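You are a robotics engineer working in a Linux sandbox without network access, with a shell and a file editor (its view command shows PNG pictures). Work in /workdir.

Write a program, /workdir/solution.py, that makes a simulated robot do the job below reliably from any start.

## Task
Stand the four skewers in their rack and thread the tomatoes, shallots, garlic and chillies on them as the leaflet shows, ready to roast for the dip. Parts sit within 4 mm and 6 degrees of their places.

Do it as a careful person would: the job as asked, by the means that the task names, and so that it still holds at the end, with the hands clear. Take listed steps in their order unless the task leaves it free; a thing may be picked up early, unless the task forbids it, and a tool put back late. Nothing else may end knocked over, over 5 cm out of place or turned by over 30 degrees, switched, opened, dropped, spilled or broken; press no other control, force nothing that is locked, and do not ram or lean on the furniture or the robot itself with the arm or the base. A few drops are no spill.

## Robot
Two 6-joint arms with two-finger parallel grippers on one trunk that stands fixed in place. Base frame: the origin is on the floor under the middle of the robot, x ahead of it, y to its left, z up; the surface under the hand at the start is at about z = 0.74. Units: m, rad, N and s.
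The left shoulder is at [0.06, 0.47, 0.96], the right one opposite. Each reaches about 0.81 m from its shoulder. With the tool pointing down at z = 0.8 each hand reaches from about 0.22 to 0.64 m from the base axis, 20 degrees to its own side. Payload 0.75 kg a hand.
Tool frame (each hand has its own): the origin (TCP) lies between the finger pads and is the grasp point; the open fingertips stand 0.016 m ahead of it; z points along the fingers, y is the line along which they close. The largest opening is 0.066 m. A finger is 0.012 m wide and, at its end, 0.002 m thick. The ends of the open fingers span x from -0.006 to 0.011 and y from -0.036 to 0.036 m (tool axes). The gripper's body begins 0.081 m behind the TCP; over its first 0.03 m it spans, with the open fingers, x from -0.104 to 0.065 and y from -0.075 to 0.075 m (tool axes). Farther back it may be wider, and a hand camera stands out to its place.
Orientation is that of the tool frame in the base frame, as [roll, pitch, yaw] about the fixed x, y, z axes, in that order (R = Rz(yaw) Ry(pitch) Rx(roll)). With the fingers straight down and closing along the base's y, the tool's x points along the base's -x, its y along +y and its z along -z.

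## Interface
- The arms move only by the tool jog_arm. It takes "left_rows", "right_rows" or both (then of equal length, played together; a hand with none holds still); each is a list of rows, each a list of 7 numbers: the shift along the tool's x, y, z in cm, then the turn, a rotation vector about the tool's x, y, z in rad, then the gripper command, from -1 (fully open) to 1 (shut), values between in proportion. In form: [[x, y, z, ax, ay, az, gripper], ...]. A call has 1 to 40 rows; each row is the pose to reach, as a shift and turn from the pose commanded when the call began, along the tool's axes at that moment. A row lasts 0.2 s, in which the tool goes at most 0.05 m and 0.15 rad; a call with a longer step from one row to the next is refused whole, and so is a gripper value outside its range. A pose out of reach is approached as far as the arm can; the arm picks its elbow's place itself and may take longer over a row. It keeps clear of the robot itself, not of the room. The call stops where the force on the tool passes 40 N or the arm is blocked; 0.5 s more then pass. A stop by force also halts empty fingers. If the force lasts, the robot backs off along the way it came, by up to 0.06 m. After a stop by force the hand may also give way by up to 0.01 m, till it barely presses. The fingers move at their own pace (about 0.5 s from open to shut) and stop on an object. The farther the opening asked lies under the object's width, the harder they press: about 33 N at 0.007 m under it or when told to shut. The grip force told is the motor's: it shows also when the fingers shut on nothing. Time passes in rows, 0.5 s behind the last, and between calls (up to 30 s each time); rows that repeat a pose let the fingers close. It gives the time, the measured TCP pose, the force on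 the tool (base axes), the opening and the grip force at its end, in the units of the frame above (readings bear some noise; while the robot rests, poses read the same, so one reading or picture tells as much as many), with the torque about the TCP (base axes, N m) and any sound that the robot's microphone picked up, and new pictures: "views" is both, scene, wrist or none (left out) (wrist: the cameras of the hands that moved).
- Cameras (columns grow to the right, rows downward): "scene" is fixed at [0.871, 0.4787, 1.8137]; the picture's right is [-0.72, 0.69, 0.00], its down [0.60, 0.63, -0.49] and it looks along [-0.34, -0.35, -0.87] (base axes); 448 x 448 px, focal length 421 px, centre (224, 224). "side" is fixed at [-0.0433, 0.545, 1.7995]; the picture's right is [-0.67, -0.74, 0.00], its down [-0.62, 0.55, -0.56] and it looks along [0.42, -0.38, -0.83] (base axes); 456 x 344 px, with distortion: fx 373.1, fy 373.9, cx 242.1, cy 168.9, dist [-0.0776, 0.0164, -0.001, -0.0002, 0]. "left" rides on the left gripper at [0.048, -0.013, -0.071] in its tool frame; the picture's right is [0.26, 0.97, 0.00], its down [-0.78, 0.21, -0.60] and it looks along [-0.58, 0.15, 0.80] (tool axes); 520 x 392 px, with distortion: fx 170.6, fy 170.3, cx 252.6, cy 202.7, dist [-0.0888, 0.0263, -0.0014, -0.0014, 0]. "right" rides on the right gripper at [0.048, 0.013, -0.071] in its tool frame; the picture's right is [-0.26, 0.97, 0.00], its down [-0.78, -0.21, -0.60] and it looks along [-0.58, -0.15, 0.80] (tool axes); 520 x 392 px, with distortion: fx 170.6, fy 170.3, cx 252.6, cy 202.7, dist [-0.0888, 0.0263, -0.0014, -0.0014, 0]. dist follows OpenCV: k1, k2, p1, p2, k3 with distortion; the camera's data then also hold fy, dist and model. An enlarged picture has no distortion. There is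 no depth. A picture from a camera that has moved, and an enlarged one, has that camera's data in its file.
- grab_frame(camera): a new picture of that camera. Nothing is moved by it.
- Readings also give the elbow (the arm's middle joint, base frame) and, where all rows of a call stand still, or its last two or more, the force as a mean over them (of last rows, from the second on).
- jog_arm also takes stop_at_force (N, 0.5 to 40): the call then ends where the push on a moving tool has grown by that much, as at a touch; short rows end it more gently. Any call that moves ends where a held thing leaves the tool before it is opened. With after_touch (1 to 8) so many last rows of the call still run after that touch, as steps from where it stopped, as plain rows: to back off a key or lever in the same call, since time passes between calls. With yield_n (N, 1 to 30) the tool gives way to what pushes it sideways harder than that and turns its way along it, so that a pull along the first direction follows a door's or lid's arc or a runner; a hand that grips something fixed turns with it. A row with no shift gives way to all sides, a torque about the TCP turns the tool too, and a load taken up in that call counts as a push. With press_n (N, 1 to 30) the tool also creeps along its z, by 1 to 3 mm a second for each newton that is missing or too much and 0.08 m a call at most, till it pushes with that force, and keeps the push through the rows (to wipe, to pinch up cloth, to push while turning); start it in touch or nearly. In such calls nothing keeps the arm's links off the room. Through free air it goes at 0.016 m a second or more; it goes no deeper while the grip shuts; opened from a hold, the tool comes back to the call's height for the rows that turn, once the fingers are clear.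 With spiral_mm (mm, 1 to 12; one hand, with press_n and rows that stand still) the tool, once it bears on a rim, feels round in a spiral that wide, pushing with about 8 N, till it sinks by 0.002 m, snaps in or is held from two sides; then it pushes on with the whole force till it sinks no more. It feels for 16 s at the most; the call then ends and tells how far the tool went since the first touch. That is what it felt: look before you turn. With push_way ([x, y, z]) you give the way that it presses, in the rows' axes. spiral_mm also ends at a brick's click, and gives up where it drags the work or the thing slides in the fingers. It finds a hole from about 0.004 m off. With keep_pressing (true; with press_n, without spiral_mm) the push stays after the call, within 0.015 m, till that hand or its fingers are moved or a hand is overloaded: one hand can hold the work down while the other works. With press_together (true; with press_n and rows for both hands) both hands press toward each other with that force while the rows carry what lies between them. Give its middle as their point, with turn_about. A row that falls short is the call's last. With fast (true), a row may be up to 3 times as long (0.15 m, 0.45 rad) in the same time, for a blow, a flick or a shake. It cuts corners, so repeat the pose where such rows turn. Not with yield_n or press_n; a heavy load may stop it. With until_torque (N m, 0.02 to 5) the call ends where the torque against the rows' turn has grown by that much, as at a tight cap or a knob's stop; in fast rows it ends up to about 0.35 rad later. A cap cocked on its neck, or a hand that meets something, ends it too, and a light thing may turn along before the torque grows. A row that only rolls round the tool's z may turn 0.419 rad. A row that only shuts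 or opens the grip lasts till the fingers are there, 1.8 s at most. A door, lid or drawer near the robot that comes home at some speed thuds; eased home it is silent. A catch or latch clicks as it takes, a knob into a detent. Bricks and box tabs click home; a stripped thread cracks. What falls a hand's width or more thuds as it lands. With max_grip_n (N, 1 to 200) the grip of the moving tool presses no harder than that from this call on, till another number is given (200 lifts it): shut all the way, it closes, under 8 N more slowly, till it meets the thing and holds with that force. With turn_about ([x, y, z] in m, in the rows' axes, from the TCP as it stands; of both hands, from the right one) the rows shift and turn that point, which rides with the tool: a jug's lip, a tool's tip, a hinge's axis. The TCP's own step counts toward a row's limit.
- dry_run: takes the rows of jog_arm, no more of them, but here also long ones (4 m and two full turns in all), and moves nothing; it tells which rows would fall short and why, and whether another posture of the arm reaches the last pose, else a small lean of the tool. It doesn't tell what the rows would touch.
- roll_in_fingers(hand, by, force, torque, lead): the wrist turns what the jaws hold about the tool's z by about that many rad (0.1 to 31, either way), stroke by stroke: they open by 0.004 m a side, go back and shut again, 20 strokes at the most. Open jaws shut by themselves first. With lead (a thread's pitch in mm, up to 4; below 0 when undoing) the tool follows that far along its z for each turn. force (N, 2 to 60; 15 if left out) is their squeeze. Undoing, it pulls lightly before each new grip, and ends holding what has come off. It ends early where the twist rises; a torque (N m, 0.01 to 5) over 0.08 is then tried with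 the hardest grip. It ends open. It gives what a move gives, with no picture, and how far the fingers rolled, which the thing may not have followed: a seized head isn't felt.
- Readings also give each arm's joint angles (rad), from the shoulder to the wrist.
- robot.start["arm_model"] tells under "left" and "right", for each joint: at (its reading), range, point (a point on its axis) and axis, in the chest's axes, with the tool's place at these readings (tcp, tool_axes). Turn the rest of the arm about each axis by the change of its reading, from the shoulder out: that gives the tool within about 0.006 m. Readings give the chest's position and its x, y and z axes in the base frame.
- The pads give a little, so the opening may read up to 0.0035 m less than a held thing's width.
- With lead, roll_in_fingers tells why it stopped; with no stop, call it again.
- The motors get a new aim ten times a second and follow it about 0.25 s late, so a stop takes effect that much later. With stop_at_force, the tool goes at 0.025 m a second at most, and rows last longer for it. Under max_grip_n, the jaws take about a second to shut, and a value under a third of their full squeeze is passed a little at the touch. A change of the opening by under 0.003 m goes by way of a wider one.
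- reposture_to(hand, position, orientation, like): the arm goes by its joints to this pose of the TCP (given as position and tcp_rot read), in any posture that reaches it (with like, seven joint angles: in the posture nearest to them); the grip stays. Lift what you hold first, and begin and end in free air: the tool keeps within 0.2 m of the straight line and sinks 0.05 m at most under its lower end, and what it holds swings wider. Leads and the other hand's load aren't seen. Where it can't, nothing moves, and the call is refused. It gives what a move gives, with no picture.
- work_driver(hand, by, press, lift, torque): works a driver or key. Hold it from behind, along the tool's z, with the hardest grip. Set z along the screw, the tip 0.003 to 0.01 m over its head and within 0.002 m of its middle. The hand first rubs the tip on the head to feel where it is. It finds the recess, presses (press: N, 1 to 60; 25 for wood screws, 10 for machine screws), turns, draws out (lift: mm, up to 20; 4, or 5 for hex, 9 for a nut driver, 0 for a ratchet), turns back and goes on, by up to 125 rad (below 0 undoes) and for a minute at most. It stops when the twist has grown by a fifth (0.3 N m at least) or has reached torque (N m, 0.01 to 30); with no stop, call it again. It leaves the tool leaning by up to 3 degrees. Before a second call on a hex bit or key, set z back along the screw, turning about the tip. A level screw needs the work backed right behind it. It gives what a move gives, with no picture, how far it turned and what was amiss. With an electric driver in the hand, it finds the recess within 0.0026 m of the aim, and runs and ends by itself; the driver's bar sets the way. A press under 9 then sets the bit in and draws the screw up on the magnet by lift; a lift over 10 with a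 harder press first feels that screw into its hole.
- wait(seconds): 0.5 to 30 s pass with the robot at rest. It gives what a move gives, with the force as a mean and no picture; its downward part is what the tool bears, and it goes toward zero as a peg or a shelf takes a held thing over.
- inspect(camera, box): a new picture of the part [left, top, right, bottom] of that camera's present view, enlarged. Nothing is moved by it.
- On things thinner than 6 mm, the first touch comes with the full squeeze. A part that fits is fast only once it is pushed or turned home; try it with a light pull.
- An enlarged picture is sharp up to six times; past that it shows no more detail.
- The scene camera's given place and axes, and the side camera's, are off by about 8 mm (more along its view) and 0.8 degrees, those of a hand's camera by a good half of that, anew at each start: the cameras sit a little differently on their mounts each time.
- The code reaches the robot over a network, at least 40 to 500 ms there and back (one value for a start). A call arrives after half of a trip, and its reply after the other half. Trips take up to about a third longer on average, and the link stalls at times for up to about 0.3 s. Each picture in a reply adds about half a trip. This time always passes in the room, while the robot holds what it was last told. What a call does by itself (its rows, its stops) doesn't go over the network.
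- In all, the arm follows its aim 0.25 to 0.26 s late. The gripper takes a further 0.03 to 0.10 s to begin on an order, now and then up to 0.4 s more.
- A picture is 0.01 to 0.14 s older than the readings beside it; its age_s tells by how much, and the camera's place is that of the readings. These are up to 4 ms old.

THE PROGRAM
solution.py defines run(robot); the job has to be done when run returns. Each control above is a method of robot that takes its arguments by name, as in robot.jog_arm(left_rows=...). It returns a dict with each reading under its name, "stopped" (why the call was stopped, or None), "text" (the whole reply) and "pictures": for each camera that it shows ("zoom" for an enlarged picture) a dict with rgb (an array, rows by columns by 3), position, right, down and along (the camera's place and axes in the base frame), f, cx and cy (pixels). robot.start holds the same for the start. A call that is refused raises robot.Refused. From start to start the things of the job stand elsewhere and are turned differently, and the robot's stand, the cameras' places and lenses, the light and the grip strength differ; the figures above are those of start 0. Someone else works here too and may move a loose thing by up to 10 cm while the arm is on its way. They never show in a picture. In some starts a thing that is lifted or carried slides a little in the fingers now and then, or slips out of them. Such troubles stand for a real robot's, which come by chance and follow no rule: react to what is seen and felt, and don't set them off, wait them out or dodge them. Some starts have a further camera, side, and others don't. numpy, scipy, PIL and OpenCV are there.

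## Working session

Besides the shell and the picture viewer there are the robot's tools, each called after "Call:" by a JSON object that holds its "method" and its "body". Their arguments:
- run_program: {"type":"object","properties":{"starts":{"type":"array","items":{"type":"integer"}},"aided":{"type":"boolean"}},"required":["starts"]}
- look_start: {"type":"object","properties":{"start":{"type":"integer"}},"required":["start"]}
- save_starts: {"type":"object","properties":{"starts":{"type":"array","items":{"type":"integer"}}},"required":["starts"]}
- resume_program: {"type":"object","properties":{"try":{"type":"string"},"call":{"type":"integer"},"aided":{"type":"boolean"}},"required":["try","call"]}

Start 0 reads:
clock: 0.0
left_position: [0.3293, 0.1304, 1.0039]
left_tcp_rot: [3.131, -0.007, 3.141]
left_contact_force: [0.6, -0.6, 0.2]
left_moment: [0.0, -0.02, 0.0]
left_grip_width: 0.0661
left_finger_force: 0.0
left_joint angles: [0.901, 0.271, 0.0, 1.4, 0.0, 1.484, 0.899]
left_elbow: [0.145, 0.3617, 1.233]
right_position: [0.2652, -0.1173, 1.0829]
right_tcp_rot: [-3.131, -0.005, -3.14]
right_contact_force: [0.6, -0.4, -0.4]
right_moment: [-0.04, 0.0, -0.02]
right_grip_width: 0.0661
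right_finger_force: 0.0
right_joint angles: [1.044, 0.183, 0.0, 1.26, 0.0, 1.71, 1.042]
right_elbow: [0.1169, -0.372, 1.2441]
chest position: [-0.0, 0.0, 0.96]
chest axes: [[1.0, 0.0, 0.0], [0.0, 1.0, 0.0], [0.0, 0.0, 1.0]]
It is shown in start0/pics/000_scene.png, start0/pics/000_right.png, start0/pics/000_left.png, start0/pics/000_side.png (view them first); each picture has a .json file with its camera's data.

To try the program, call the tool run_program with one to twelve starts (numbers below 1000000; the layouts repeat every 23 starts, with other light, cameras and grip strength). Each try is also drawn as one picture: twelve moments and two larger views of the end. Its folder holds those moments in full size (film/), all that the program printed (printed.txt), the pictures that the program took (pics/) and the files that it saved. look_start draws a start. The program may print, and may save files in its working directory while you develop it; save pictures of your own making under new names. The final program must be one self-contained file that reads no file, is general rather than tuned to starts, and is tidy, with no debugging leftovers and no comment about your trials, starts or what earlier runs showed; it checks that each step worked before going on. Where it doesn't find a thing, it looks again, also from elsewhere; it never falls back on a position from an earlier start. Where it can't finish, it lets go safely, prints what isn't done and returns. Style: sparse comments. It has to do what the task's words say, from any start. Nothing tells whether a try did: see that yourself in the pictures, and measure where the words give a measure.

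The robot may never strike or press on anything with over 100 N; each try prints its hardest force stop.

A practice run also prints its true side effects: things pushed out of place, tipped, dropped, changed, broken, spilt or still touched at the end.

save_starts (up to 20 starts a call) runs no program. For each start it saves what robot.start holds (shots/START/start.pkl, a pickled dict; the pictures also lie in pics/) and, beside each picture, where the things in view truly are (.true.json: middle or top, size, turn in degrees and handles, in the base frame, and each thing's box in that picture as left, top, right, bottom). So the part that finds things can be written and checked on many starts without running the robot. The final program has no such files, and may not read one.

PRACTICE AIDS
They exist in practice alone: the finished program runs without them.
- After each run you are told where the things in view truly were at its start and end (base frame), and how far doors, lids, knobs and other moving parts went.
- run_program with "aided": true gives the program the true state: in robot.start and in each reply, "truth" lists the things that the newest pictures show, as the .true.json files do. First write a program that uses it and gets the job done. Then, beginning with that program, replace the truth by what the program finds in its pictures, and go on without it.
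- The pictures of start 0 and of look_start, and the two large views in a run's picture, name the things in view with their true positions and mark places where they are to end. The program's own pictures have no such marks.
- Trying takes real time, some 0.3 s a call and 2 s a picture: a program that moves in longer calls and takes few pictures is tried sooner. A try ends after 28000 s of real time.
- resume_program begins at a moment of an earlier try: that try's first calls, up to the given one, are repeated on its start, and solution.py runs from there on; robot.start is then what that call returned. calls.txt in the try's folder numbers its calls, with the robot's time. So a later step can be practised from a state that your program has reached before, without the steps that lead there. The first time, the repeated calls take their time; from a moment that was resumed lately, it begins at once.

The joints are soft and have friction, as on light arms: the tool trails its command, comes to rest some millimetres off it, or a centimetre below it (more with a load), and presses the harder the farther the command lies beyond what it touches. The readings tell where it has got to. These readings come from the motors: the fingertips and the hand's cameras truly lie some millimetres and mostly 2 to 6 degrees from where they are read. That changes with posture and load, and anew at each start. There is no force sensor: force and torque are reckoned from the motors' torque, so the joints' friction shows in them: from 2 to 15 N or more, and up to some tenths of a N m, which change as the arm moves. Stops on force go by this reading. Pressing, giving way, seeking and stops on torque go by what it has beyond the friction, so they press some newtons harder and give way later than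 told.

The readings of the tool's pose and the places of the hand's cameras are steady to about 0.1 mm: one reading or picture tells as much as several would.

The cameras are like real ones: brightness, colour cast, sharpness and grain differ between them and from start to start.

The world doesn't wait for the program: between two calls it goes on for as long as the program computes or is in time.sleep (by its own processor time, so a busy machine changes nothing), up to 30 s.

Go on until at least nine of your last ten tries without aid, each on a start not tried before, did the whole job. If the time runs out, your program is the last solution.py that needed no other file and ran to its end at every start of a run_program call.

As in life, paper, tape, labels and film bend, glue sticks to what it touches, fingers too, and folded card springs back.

```bash
cd /workdir; ls -laR . | head -50; nproc; python3 -c "import cv2, scipy, numpy; print(cv2.__version__, scipy.__version__, numpy.__version__)"; for f in start0/pics/*.json; do echo $f; cat $f; echo; done
```

```text
.:
total 16
drwxr-xr-x  4 agent agent 4096 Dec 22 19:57 .
drwxr-xr-x 22 root  root  4096 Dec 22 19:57 ..
drwxr-xr-x  2 agent agent 4096 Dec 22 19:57 pics
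drwxr-xr-x  3 agent agent 4096 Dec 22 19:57 start0

./pics:
total 8
drwxr-xr-x 2 agent agent 4096 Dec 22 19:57 .
drwxr-xr-x 4 agent agent 4096 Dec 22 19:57 ..

./start0:
total 12
drwxr-xr-x 3 agent agent 4096 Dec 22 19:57 .
drwxr-xr-x 4 agent agent 4096 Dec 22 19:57 ..
drwxr-xr-x 2 agent agent 4096 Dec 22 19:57 pics

./start0/pics:
total 1220
drwxr-xr-x 2 agent agent   4096 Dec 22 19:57 .
drwxr-xr-x 3 agent agent   4096 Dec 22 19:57 ..
-rw-r--r-- 1 agent agent    276 Jan  1  1970 000_left.json
-rw-r--r-- 1 agent agent 309237 Jan  1  1970 000_left.png
-rw-r--r-- 1 agent agent    278 Jan  1  1970 000_right.json
-rw-r--r-- 1 agent agent 331689 Jan  1  1970 000_right.png
-rw-r--r-- 1 agent agent    196 Jan  1  1970 000_scene.json
-rw-r--r-- 1 agent agent 313303 Jan  1  1970 000_scene.png
-rw-r--r-- 1 agent agent    275 Jan  1  1970 000_side.json
-rw-r--r-- 1 agent agent 264149 Jan  1  1970 000_side.png
2
4.12.0 1.16.1 2.3.5
start0/pics/000_left.json
{"position": [0.2818, 0.1167, 1.0763], "right": [-0.255, 0.9669, 0.0113], "down": [0.7792, 0.1986, 0.5946], "along": [0.5725, 0.1605, -0.804], "f": 170.6, "cx": 252.6, "cy": 202.7, "fy": 170.3, "dist": [-0.0888, 0.0263, -0.0014, -0.0014, 0], "model": "radial", "age_s": 0.025}
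start0/pics/000_right.json
{"position": [0.2166, -0.1032, 1.1543], "right": [0.255, 0.9669, -0.01], "down": [0.7777, -0.1989, 0.5963], "along": [0.5746, -0.1598, -0.8027], "f": 170.6, "cx": 252.6, "cy": 202.7, "fy": 170.3, "dist": [-0.0888, 0.0263, -0.0014, -0.0014, 0], "model": "radial", "age_s": 0.032}
start0/pics/000_scene.json
{"position": [0.871, 0.4787, 1.8137], "right": [-0.7232, 0.6906, 0.0], "down": [0.6034, 0.6319, -0.4865], "along": [-0.336, -0.3518, -0.8737], "f": 420.8, "cx": 224.0, "cy": 224.0, "age_s": 0.107}
start0/pics/000_side.json
{"position": [-0.0433, 0.545, 1.7995], "right": [-0.6672, -0.7449, 0.0], "down": [-0.6152, 0.5511, -0.5638], "along": [0.42, -0.3762, -0.8259], "f": 373.1, "cx": 242.1, "cy": 168.9, "fy": 373.9, "dist": [-0.0776, 0.0164, -0.001, -0.0002, 0], "model": "radial", "age_s": 0.06}
```

View /workdir/start0/pics/000_scene.png

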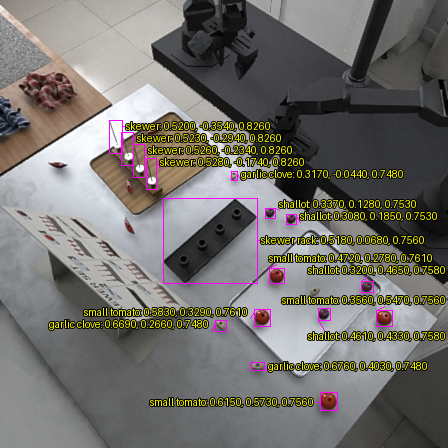

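View /workdir/start0/pics/000_right.png

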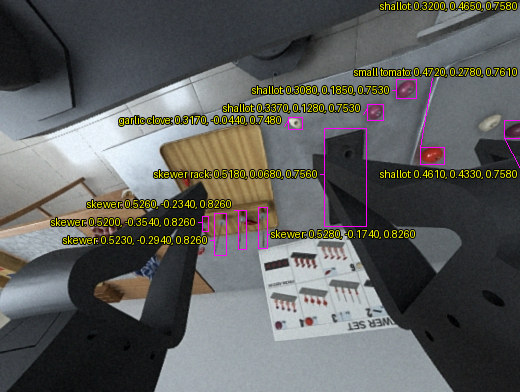

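View /workdir/start0/pics/000_left.png

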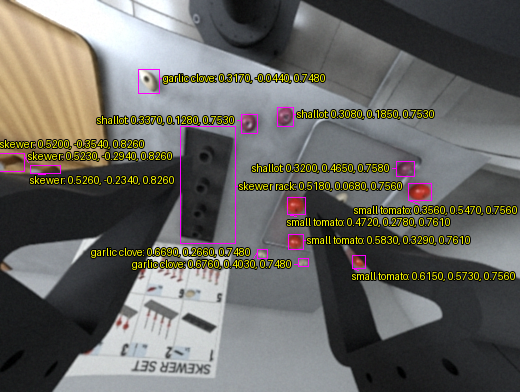

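View /workdir/start0/pics/000_side.png

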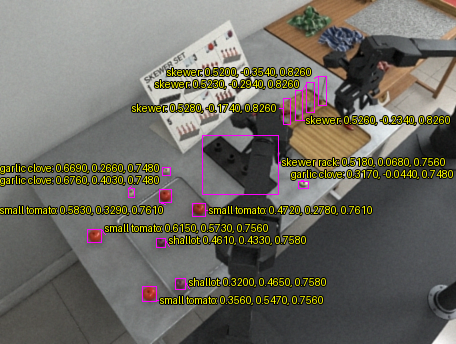

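Call:
{"method": "save_starts", "body": {"starts": [0,1,2,3,4,5,6,7,8,9,10,11,12,13,14,15,16,17,18,19]}}

```text
shots/0: start.pkl, pics/000_scene.true.json, pics/000_right.true.json, pics/000_left.true.json, pics/000_side.true.json
shots/1: start.pkl, pics/000_scene.true.json, pics/000_right.true.json, pics/000_left.true.json, pics/000_side.true.json
shots/2: start.pkl, pics/000_scene.true.json, pics/000_right.true.json, pics/000_left.true.json, pics/000_side.true.json
shots/3: start.pkl, pics/000_scene.true.json, pics/000_right.true.json, pics/000_left.true.json, pics/000_side.true.json
shots/4: start.pkl, pics/000_scene.true.json, pics/000_right.true.json, pics/000_left.true.json, pics/000_side.true.json
shots/5: start.pkl, pics/000_scene.true.json, pics/000_right.true.json, pics/000_left.true.json, pics/000_side.true.json
shots/6: start.pkl, pics/000_scene.true.json, pics/000_right.true.json, pics/000_left.true.json, pics/000_side.true.json
shots/7: start.pkl, pics/000_scene.true.json, pics/000_right.true.json, pics/000_left.true.json, pics/000_side.true.json
shots/8: start.pkl, pics/000_scene.true.json, pics/000_right.true.json, pics/000_left.true.json, pics/000_side.true.json
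shots/9: start.pkl, pics/000_scene.true.json, pics/000_right.true.json, pics/000_left.true.json, pics/000_side.true.json
shots/10: start.pkl, pics/000_scene.true.json, pics/000_right.true.json, pics/000_left.true.json, pics/000_side.true.json
shots/11: start.pkl, pics/000_scene.true.json, pics/000_right.true.json, pics/000_left.true.json, pics/000_side.true.json
shots/12: start.pkl, pics/000_scene.true.json, pics/000_right.true.json, pics/000_left.true.json, pics/000_side.true.json
shots/13: start.pkl, pics/000_scene.true.json, pics/000_right.true.json, pics/000_left.true.json, pics/000_side.true.json
shots/14: start.pkl, pics/000_scene.true.json, pics/000_right.true.json, pics/000_left.true.json, pics/000_side.true.json
shots/15: start.pkl, pics/000_scene.true.json, pics/000_right.true.json, pics/000_left.true.json, pics/000_side.true.json
shots/16: start.pkl, pics/000_scene.true.json, pics/000_right.true.json, pics/000_left.true.json, pics/000_side.true.json
shots/17: start.pkl, pics/000_scene.true.json, pics/000_right.true.json, pics/000_left.true.json, pics/000_side.true.json
shots/18: start.pkl, pics/000_scene.true.json, pics/000_right.true.json, pics/000_left.true.json, pics/000_side.true.json
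shots/19: start.pkl, pics/000_scene.true.json, pics/000_right.true.json, pics/000_left.true.json, pics/000_side.true.json
```

```bash
cd /workdir; cat > solution.py << 'EOF'
import numpy as np, pickle
def run(robot):
    s = robot.start
    print({k:(v if k not in ('pictures',) else list(v)) for k,v in s.items()})
    print([m for m in dir(robot) if not m.startswith('_')])
    for cam, box in [('scene',[0,190,170,360]),('right',[250,230,400,350]),('left',[70,260,230,392]),('side',[130,20,260,150]),('scene',[85,100,205,220]),('scene',[160,190,260,290]),('scene',[230,200,330,300]),('left',[130,60,300,190])]:
        r = robot.inspect(camera=cam, box=box)
        print(r['text'])
        z = r['pictures']['zoom']
        print({k:(v if k!='rgb' else v.shape) for k,v in z.items()})
EOF
```

```text
(no output)
```

Call:
{"method": "run_program", "body": {"starts": [0], "aided": true}}

```text
start 0: the program ran to its end; ended at 2 s after 8 calls; force stops 0; side effects: none; picture: runs/002_start0/film.png
truly, at the start (base frame, m): skewer rack middle [0.518, 0.068, 0.756], turned 1.0 degrees; skewer middle [0.528, -0.174, 0.826], turned -93.0 degrees; skewer middle [0.526, -0.234, 0.826], turned -93.0 degrees; skewer middle [0.523, -0.294, 0.826], turned -93.0 degrees; skewer middle [0.52, -0.354, 0.826], turned -93.0 degrees; small tomato middle [0.356, 0.547, 0.756], turned 93.0 degrees; small tomato middle [0.615, 0.573, 0.756], turned -161.0 degrees; small tomato middle [0.583, 0.329, 0.761], turned 130.0 degrees; small tomato middle [0.472, 0.278, 0.761], turned -63.0 degrees; shallot middle [0.32, 0.465, 0.758], turned -168.0 degrees; shallot middle [0.337, 0.128, 0.753], turned 10.0 degrees; shallot middle [0.461, 0.433, 0.758], turned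 179.0 degrees; shallot middle [0.308, 0.185, 0.753], turned -10.0 degrees; garlic clove middle [0.317, -0.044, 0.748], turned -136.0 degrees; garlic clove middle [0.669, 0.266, 0.748], turned -86.0 degrees; garlic clove middle [0.676, 0.403, 0.748], turned -43.0 degrees
truly, at the end (base frame, m): skewer rack middle [0.518, 0.068, 0.756], turned 1.0 degrees; skewer middle [0.528, -0.174, 0.826], turned -93.0 degrees; skewer middle [0.526, -0.234, 0.826], turned -93.0 degrees; skewer middle [0.523, -0.294, 0.826], turned -93.0 degrees; skewer middle [0.52, -0.354, 0.826], turned -93.0 degrees; small tomato middle [0.356, 0.547, 0.756], turned 93.0 degrees; small tomato middle [0.615, 0.573, 0.756], turned -161.0 degrees; small tomato middle [0.583, 0.329, 0.761], turned 130.0 degrees; small tomato middle [0.472, 0.278, 0.761], turned -63.0 degrees; shallot middle [0.32, 0.465, 0.758], turned -168.0 degrees; shallot middle [0.337, 0.128, 0.753], turned 10.0 degrees; shallot middle [0.461, 0.433, 0.758], turned 179.0 degrees; shallot middle [0.308, 0.185, 0.753], turned -10.0 degrees; garlic clove middle [0.317, -0.044, 0.748], turned -136.0 degrees; garlic clove middle [0.669, 0.266, 0.748], turned -86.0 degrees; garlic clove middle [0.676, 0.403, 0.748], turned -43.0 degrees
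, [-0.0016, 0.9999, -0.0102], [-0.0045, -0.0102, -0.9999]]}}}
['Refused', 'start']
2.64 times; it has an f, cx and cy of its own
{'position': array([0.871 , 0.4787, 1.8137]), 'right': array([-0.7232,  0.6906,  0.    ]), 'down': array([ 0.6034,  0.6319, -0.4865]), 'along': array([-0.336 , -0.3518, -0.8737]), 'f': 1108.9, 'cx': 590.3, 'cy': 89.6, 'age_s': 0.074, 'rgb': (448, 448, 3)}
2.94 times; it has an f, cx and cy of its own
{'position': array([ 0.2165, -0.1032,  1.1544]), 'right': array([ 0.2548,  0.967 , -0.0096]), 'down': array([ 0.7784, -0.1992,  0.5953]), 'along': array([ 0.5737, -0.1592, -0.8035]), 'f': 500.9, 'cx': 27.7, 'cy': -80.7, 'age_s': 0.04, 'rgb': (392, 520, 3)}
2.65 times; it has an f, cx and cy of its own
{'position': array([0.2816, 0.1174, 1.0765]), 'right': array([-0.2548,  0.9669,  0.015 ]), 'down': array([0.7802, 0.1964, 0.594 ]), 'along': array([ 0.5713,  0.1631, -0.8043]), 'f': 452.5, 'cx': 550.6, 'cy': -154.3, 'age_s': 0.05, 'rgb': (392, 520, 3)}
2.62 times; it has an f, cx and cy of its own
{'position': array([-0.0433,  0.545 ,  1.7995]), 'right': array([-0.6672, -0.7449,  0.    ]), 'down': array([-0.6152,  0.5511, -0.5638]), 'along': array([ 0.42  , -0.3762, -0.8259]), 'f': 978.0, 'cx': 353.7, 'cy': 396.1, 'age_s': 0.083, 'rgb': (347, 456, 3)}
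3.73 times; it has an f, cx and cy of its own
{'position': array([0.871 , 0.4787, 1.8137]), 'right': array([-0.7232,  0.6906,  0.    ]), 'down': array([ 0.6034,  0.6319, -0.4865]), 'along': array([-0.336 , -0.3518, -0.8737]), 'f': 1571.0, 'cx': 518.9, 'cy': 462.9, 'age_s': 0.104, 'rgb': (448, 448, 3)}
4.48 times; it has an f, cx and cy of its own
{'position': array([0.871 , 0.4787, 1.8137]), 'right': array([-0.7232,  0.6906,  0.    ]), 'down': array([ 0.6034,  0.6319, -0.4865]), 'along': array([-0.336 , -0.3518, -0.8737]), 'f': 1885.2, 'cx': 286.7, 'cy': 152.3, 'age_s': 0.068, 'rgb': (448, 448, 3)}
4.48 times; it has an f, cx and cy of its own
{'position': array([0.871 , 0.4787, 1.8137]), 'right': array([-0.7232,  0.6906,  0.    ]), 'down': array([ 0.6034,  0.6319, -0.4865]), 'along': array([-0.336 , -0.3518, -0.8737]), 'f': 1885.2, 'cx': -26.9, 'cy': 107.5, 'age_s': 0.109, 'rgb': (448, 448, 3)}
2.79 times; it has an f, cx and cy of its own
{'position': array([0.2816, 0.1173, 1.0767]), 'right': array([-0.2547,  0.9669,  0.0147]), 'down': array([0.7801, 0.1965, 0.5941]), 'along': array([ 0.5716,  0.1629, -0.8042]), 'f': 476.3, 'cx': 372.8, 'cy': 427.1, 'age_s': 0.047, 'rgb': (392, 520, 3)}
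```

```bash
cd /workdir; ls -R runs | head -50; head -c 7000 runs/002_start0/printed.txt; cat shots/0/pics/000_scene.true.json
```

```text
runs:
002_start0

runs/002_start0:
calls.txt
film
film.png
pics
printed.txt
solution.py

runs/002_start0/film:
00_0s.png
01_0s.png
02_0s.png
03_0s.png
04_0s.png
05_0s.png
06_2s.png
07_2s.png
08_2s.png
09_2s.png
10_2s.png
11_2s.png

runs/002_start0/pics:
000_left.json
000_left.png
000_right.json
000_right.png
000_scene.json
000_scene.png
000_side.json
000_side.png
001_zoom.json
001_zoom.png
002_zoom.json
002_zoom.png
003_zoom.json
003_zoom.png
004_zoom.json
004_zoom.png
005_zoom.json
005_zoom.png
006_zoom.json
006_zoom.png
007_zoom.json
007_zoom.png
008_zoom.json
008_zoom.png
{'stopped': None, 'text': 'clock: 0.0\nleft_position: [0.3293, 0.1304, 1.0039]\nleft_tcp_rot: [3.131, -0.007, 3.141]\nleft_contact_force: [0.6, -0.6, 0.2]\nleft_moment: [0.0, -0.02, 0.0]\nleft_grip_width: 0.0661\nleft_finger_force: 0.0\nleft_joint angles: [0.901, 0.271, 0.0, 1.4, 0.0, 1.484, 0.899]\nleft_elbow: [0.145, 0.3617, 1.233]\nright_position: [0.2652, -0.1173, 1.0829]\nright_tcp_rot: [-3.131, -0.005, -3.14]\nright_contact_force: [0.6, -0.4, -0.4]\nright_moment: [-0.04, 0.0, -0.02]\nright_grip_width: 0.0661\nright_finger_force: 0.0\nright_joint angles: [1.044, 0.183, 0.0, 1.26, 0.0, 1.71, 1.042]\nright_elbow: [0.1169, -0.372, 1.2441]\nchest position: [-0.0, 0.0, 0.96]\nchest axes: [[1.0, 0.0, 0.0], [0.0, 1.0, 0.0], [0.0, 0.0, 1.0]]', 'clock': 0.0, 'left_position': [0.3293, 0.1304, 1.0039], 'left_tcp_rot': [3.131, -0.007, 3.141], 'left_contact_force': [0.6, -0.6, 0.2], 'left_moment': [0.0, -0.02, 0.0], 'left_grip_width': 0.0661, 'left_finger_force': 0.0, 'left_joint angles': [0.901, 0.271, 0.0, 1.4, 0.0, 1.484, 0.899], 'left_elbow': [0.145, 0.3617, 1.233],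 'right_position': [0.2652, -0.1173, 1.0829], 'right_tcp_rot': [-3.131, -0.005, -3.14], 'right_contact_force': [0.6, -0.4, -0.4], 'right_moment': [-0.04, 0.0, -0.02], 'right_grip_width': 0.0661, 'right_finger_force': 0.0, 'right_joint angles': [1.044, 0.183, 0.0, 1.26, 0.0, 1.71, 1.042], 'right_elbow': [0.1169, -0.372, 1.2441], 'chest position': [-0.0, 0.0, 0.96], 'chest axes': [[1.0, 0.0, 0.0], [0.0, 1.0, 0.0], [0.0, 0.0, 1.0]], 'truth': [{'name': 'skewer rack', 'centre': [0.518, 0.068, 0.756], 'size': [0.29, 0.09, 0.032], 'yaw': 1.0, 'tilt': 0, 'foot_top_z': [0.74, 0.772]}, {'name': 'skewer', 'centre': [0.528, -0.174, 0.826], 'size': [0.024, 0.024, 0.162], 'yaw': -93.0, 'tilt': 0, 'foot_top_z': [0.745, 0.907]}, {'name': 'skewer', 'centre': [0.526, -0.234, 0.826], 'size': [0.024, 0.024, 0.162], 'yaw': -93.0, 'tilt': 0, 'foot_top_z': [0.745, 0.907]}, {'name': 'skewer', 'centre': [0.523, -0.294, 0.826], 'size': [0.024, 0.024, 0.162], 'yaw': -93.0, 'tilt': 0, 'foot_top_z': [0.745, 0.907]}, {'name': 'skewer', 'centre': [0.52, -0.354, 0.826], 'size': [0.024, 0.024, 0.162], 'yaw': -93.0, 'tilt': 0, 'foot_top_z': [0.745, 0.907]}, {'name': 'small tomato', 'centre': [0.356, 0.547, 0.756], 'size': [0.04, 0.04, 0.033], 'yaw': 93.0, 'tilt': 0, 'foot_top_z': [0.74, 0.773]}, {'name': 'small tomato', 'centre': [0.615, 0.573, 0.756], 'size': [0.04, 0.04, 0.033], 'yaw': -161.0, 'tilt': 0, 'foot_top_z': [0.74, 0.773]}, {'name': 'small tomato', 'centre': [0.583, 0.329, 0.761], 'size': [0.04, 0.04, 0.033], 'yaw': 130.0, 'tilt': 0, 'foot_top_z': [0.745, 0.778]}, {'name': 'small tomato', 'centre': [0.472, 0.278, 0.761], 'size': [0.04, 0.04, 0.033], 'yaw': -63.0, 'tilt': 0, 'foot_top_z': [0.745, 0.778]}, {'name': 'shallot', 'centre': [0.32, 0.465, 0.758], 'size': [0.031, 0.028, 0.027], 'yaw':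 -168.0, 'tilt': 0, 'foot_top_z': [0.745, 0.772]}, {'name': 'shallot', 'centre': [0.337, 0.128, 0.753], 'size': [0.031, 0.028, 0.027], 'yaw': 10.0, 'tilt': 0, 'foot_top_z': [0.74, 0.767]}, {'name': 'shallot', 'centre': [0.461, 0.433, 0.758], 'size': [0.031, 0.028, 0.027], 'yaw': 179.0, 'tilt': 0, 'foot_top_z': [0.745, 0.772]}, {'name': 'shallot', 'centre': [0.308, 0.185, 0.753], 'size': [0.031, 0.028, 0.027], 'yaw': -10.0, 'tilt': 0, 'foot_top_z': [0.74, 0.767]}, {'name': 'garlic clove', 'centre': [0.317, -0.044, 0.748], 'size': [0.034, 0.02, 0.017], 'yaw': -136.0, 'tilt': 0, 'foot_top_z': [0.74, 0.757]}, {'name': 'garlic clove', 'centre': [0.669, 0.266, 0.748], 'size': [0.034, 0.02, 0.017], 'yaw': -86.0, 'tilt': 0, 'foot_top_z': [0.74, 0.757]}, {'name': 'garlic clove', 'centre': [0.676, 0.403, 0.748], 'size': [0.034, 0.02, 0.017], 'yaw': -43.0, 'tilt': 0, 'foot_top_z': [0.74, 0.757]}], 'pictures': ['scene', 'right', 'left', 'side'], 'arm_model': {'left': {'at': [0.90059, 0.26983, 0.0, 1.39993, 0.0, 1.4844, 0.89937], 'range': [[-3.05433, 3.05433], [-1.81514, 1.22173], [0.0, 0.0], [0.03491, 3.10669], [-3.05433, 3.05433], [-1.8326, 2.19911], [-3.05433, 3.05433]], 'point': [[0.06, 0.47, -0.048], [0.06, 0.47, 0.0], [0.06, 0.47, 0.0], [0.1453, 0.3623, 0.2733], [0.269, 0.2064, 0.2535], [0.3308, 0.1284, 0.2436], [0.33, 0.1294, 0.1389]], 'axis': [[0.0, 0.0, -1.0], [0.7836, 0.6212, 0.0], [0.0, 0.0, 0.0], [0.7836, 0.6212, 0.0], [-0.6182, 0.7798, 0.0988], [0.7836, 0.6212, 0.0], [0.0078, -0.0099, 0.9999]], 'slides': [False, False, False, False, False, False, False], 'tcp': [0.3293, 0.1304, 0.0439], 'tool_axes': [[-1.0, 0.0003, 0.007], [0.0004, 1.0, 0.0099], [-0.007, 0.0099, -0.9999]]}, 'right': {'at': [1.04406, 0.18256, 0.0, 1.26013, -0.00052, 1.71042, 1.04161], 'range': [[-3.05433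, 3.05433], [-1.81514, 1.22173], [0.0, 0.0], [0.03491, 3.10669], [-3.05433, 3.05433], [-1.8326, 2.19911], [-3.05433, 3.05433]], 'point': [[0.06, -0.47, -0.0481], [0.06, -0.47, 0.0], [0.06, -0.47, 0.0], [0.1168, -0.3723, 0.2842], [0.2165, -0.2008, 0.3098], [0.2664, -0.1151, 0.3226], [0.2658, -0.1162, 0.2178]], 'axis': [[0.0, 0.0, 1.0], [-0.8645, 0.5027, 0.0], [0.0, 0.0, 0.0], [-0.8645, 0.5027, 0.0], [0.4985, 0.8574, 0.1278], [-0.8644, 0.5027, -0.0006], [-0.0053, -0.0102, -0.9999]], 'slides': [False, False, False, False, False, False, False], 'tcp': [0.2654, -0.1171, 0.1228], 'tool_axes': [[-1.0, -0.0016, 0.0045], [-0.0016, 0.9999, -0.0102], [-0.0045, -0.0102, -0.9999]]}}}
['Refused', 'start']
2.64 times; it has an f, cx and cy of its own
{'position': array([0.871 , 0.4787, 1.8137]), 'right': array([-0.7232,  0.6906,  0.    ]), 'down': array([ 0.6034,  0.6319, -0.4865]), 'along': array([-0.336 , -0.3518, -0.8737]), 'f': 1108.9, 'cx': 590.3, 'cy': 89.6, 'age_s': 0.074, 'rgb': (448, 448, 3)}
2.94 times; it has an f, cx and cy of its own
{'position': array([ 0.2165, -0.1032,  1.1544]), 'right': array([ 0.2548,  0.967 , -0.0096]), 'down': array([ 0.7784, -0.1992,  0.5953]), 'along': array([ 0.5737, -0.1592, -0.8035]), 'f': 500.9, 'cx': 27.7, 'cy': -80.7, 'age_s': 0.04, 'rgb': (392, 520, 3)}
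2.65 times; it has an f, cx and cy of its own
{'position': array([0.2816, 0.1174, 1.0765]), 'right': array([-0.2548,  0.9669,  0.015 ]), 'down': array([0.7802, 0.1964, 0.594 ]), 'along': array([ 0.5713,  0.1631, -0.8043]), 'f': 452.5, 'cx': 550.6, 'cy': -154.3, 'age_s': 0.05, 'rgb': (392, 520, 3)}
2.62 times; it has an f, cx and cy of its own
{'position': array([-0.0433,  0.545 ,  1.7995]), 'right': array([-0.6672, -0.7449,  0.    ]), 'down': array([-0.6152,  0.5511, -0.5638]), 'along': array([ 0.42  , -0.3762, -0.8259]), 'f': 978.0, 'cx': 353.7, 'cy': 396.1, 'age_s': 0.083, 'rgb': (347, 456, 3)}
3.73 times; it has an f, cx and cy of its own
{'position': array([0.871 , 0.4787, 1.8137]), 'right': array([-0.7232,  0.6906,  0.    ]), 'down': array([ 0.6034,  0.6319, -0.4865]), 'along': array([-0.336 , -0.3518, -0.8737]), 'f': 1571.0, 'cx': 518.9, 'cy': 462.9, 'age_s': 0.104, 'rgb': (448, 448, 3)}
4.48 times; it has an f, cx and cy of its own
{'position': array([0.871 , 0.4787, 1.8137]), 'right': array([{"time_s": 0.0, "things": [{"name": "skewer rack", "centre": [0.518, 0.068, 0.756], "size": [0.29, 0.09, 0.032], "yaw": 1.0, "tilt": 0, "foot_top_z": [0.74, 0.772], "box": [163, 198, 257, 283]}, {"name": "skewer", "centre": [0.528, -0.174, 0.826], "size": [0.024, 0.024, 0.162], "yaw": -93.0, "tilt": 0, "foot_top_z": [0.745, 0.907], "box": [146, 158, 156, 189]}, {"name": "skewer", "centre": [0.526, -0.234, 0.826], "size": [0.024, 0.024, 0.162], "yaw": -93.0, "tilt": 0, "foot_top_z": [0.745, 0.907], "box": [133, 144, 144, 177]}, {"name": "skewer", "centre": [0.523, -0.294, 0.826], "size": [0.024, 0.024, 0.162], "yaw": -93.0, "tilt": 0, "foot_top_z": [0.745, 0.907], "box": [121, 132, 133, 165]}, {"name": "skewer", "centre": [0.52, -0.354, 0.826], "size": [0.024, 0.024, 0.162], "yaw":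 -93.0, "tilt": 0, "foot_top_z": [0.745, 0.907], "box": [109, 120, 122, 153]}, {"name": "small tomato", "centre": [0.356, 0.547, 0.756], "size": [0.04, 0.04, 0.033], "yaw": 93.0, "tilt": 0, "foot_top_z": [0.74, 0.773], "box": [376, 310, 392, 326]}, {"name": "small tomato", "centre": [0.615, 0.573, 0.756], "size": [0.04, 0.04, 0.033], "yaw": -161.0, "tilt": 0, "foot_top_z": [0.74, 0.773], "box": [320, 392, 337, 410]}, {"name": "small tomato", "centre": [0.583, 0.329, 0.761], "size": [0.04, 0.04, 0.033], "yaw": 130.0, "tilt": 0, "foot_top_z": [0.745, 0.778], "box": [254, 309, 270, 326]}, {"name": "small tomato", "centre": [0.472, 0.278, 0.761], "size": [0.04, 0.04, 0.033], "yaw": -63.0, "tilt": 0, "foot_top_z": [0.745, 0.778], "box": [269, 268, 284, 283]}, {"name": "shallot", "centre": [0.32, 0.465, 0.758], "size": [0.031, 0.028, 0.027], "yaw": -168.0, "tilt": 0, "foot_top_z": [0.745, 0.772], "box": [361, 281, 373, 292]}, {"name": "shallot", "centre": [0.337, 0.128, 0.753], "size": [0.031, 0.028, 0.027], "yaw": 10.0, "tilt": 0, "foot_top_z": [0.74, 0.767], "box": [265, 208, 275, 218]}, {"name": "shallot", "centre": [0.461, 0.433, 0.758], "size": [0.031, 0.028, 0.027], "yaw": 179.0, "tilt": 0, "foot_top_z": [0.745, 0.772], "box": [318, 308, 330, 320]}, {"name": "shallot", "centre": [0.308, 0.185, 0.753], "size": [0.031, 0.028, 0.027], "yaw": -10.0, "tilt": 0, "foot_top_z": [0.74, 0.767], "box": [286, 214, 296, 224]}, {"name": "garlic clove", "centre": [0.317, -0.044, 0.748], "size": [0.034, 0.02, 0.017], "yaw": -136.0, "tilt": 0, "foot_top_z": [0.74, 0.757], "box": [231, 171, 237, 180]}, {"name": "garlic clove", "centre": [0.669, 0.266, 0.748], "size": [0.034, 0.02, 0.017], "yaw": -86.0, "tilt": 0, "foot_top_z": [0.74, 0.757], "box": [215, 320, 226, 331]}, {"name": "garlic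 clove", "centre": [0.676, 0.403, 0.748], "size": [0.034, 0.02, 0.017], "yaw": -43.0, "tilt": 0, "foot_top_z": [0.74, 0.757], "box": [251, 362, 264, 370]}]}
```

```bash
cd /workdir; mkdir -p tools tmp; cat > tools/mont.py << 'EOF'
import sys, cv2, numpy as np
def mont(files, out, cols=3, scale=1.0, labels=None):
    ims=[cv2.imread(f) if isinstance(f,str) else f for f in files]
    ims=[cv2.resize(i,None,fx=scale,fy=scale,interpolation=cv2.INTER_CUBIC if scale>1 else cv2.INTER_AREA) for i in ims]
    h=max(i.shape[0] for i in ims); w=max(i.shape[1] for i in ims)
    rows=(len(ims)+cols-1)//cols
    M=np.zeros((rows*h,cols*w,3),np.uint8)
    for k,i in enumerate(ims):
        r,c=divmod(k,cols); M[r*h:r*h+i.shape[0],c*w:c*w+i.shape[1]]=i
        lab = labels[k] if labels else ('/'.join(files[k].split('/')[-3:]).replace('/pics','') if isinstance(files[k],str) else str(k))
        cv2.putText(M,lab,(c*w+3,r*h+12),0,0.4,(0,255,255),1)
    cv2.imwrite(out,M)
if __name__=='__main__':
    mont(sys.argv[4:],sys.argv[1],int(sys.argv[2]),float(sys.argv[3]))
EOF
python3 tools/mont.py tmp/a.png 2 1.5 runs/002_start0/pics/00[1-4]_zoom.png; python3 tools/mont.py tmp/b.png 2 1.5 runs/002_start0/pics/00[5-8]_zoom.png; python3 tools/mont.py tmp/c.png 4 1 shots/{0,1,2,3,4,5,6,7,8,9,10,11}/pics/000_scene.png
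```

```text
(no output)
```

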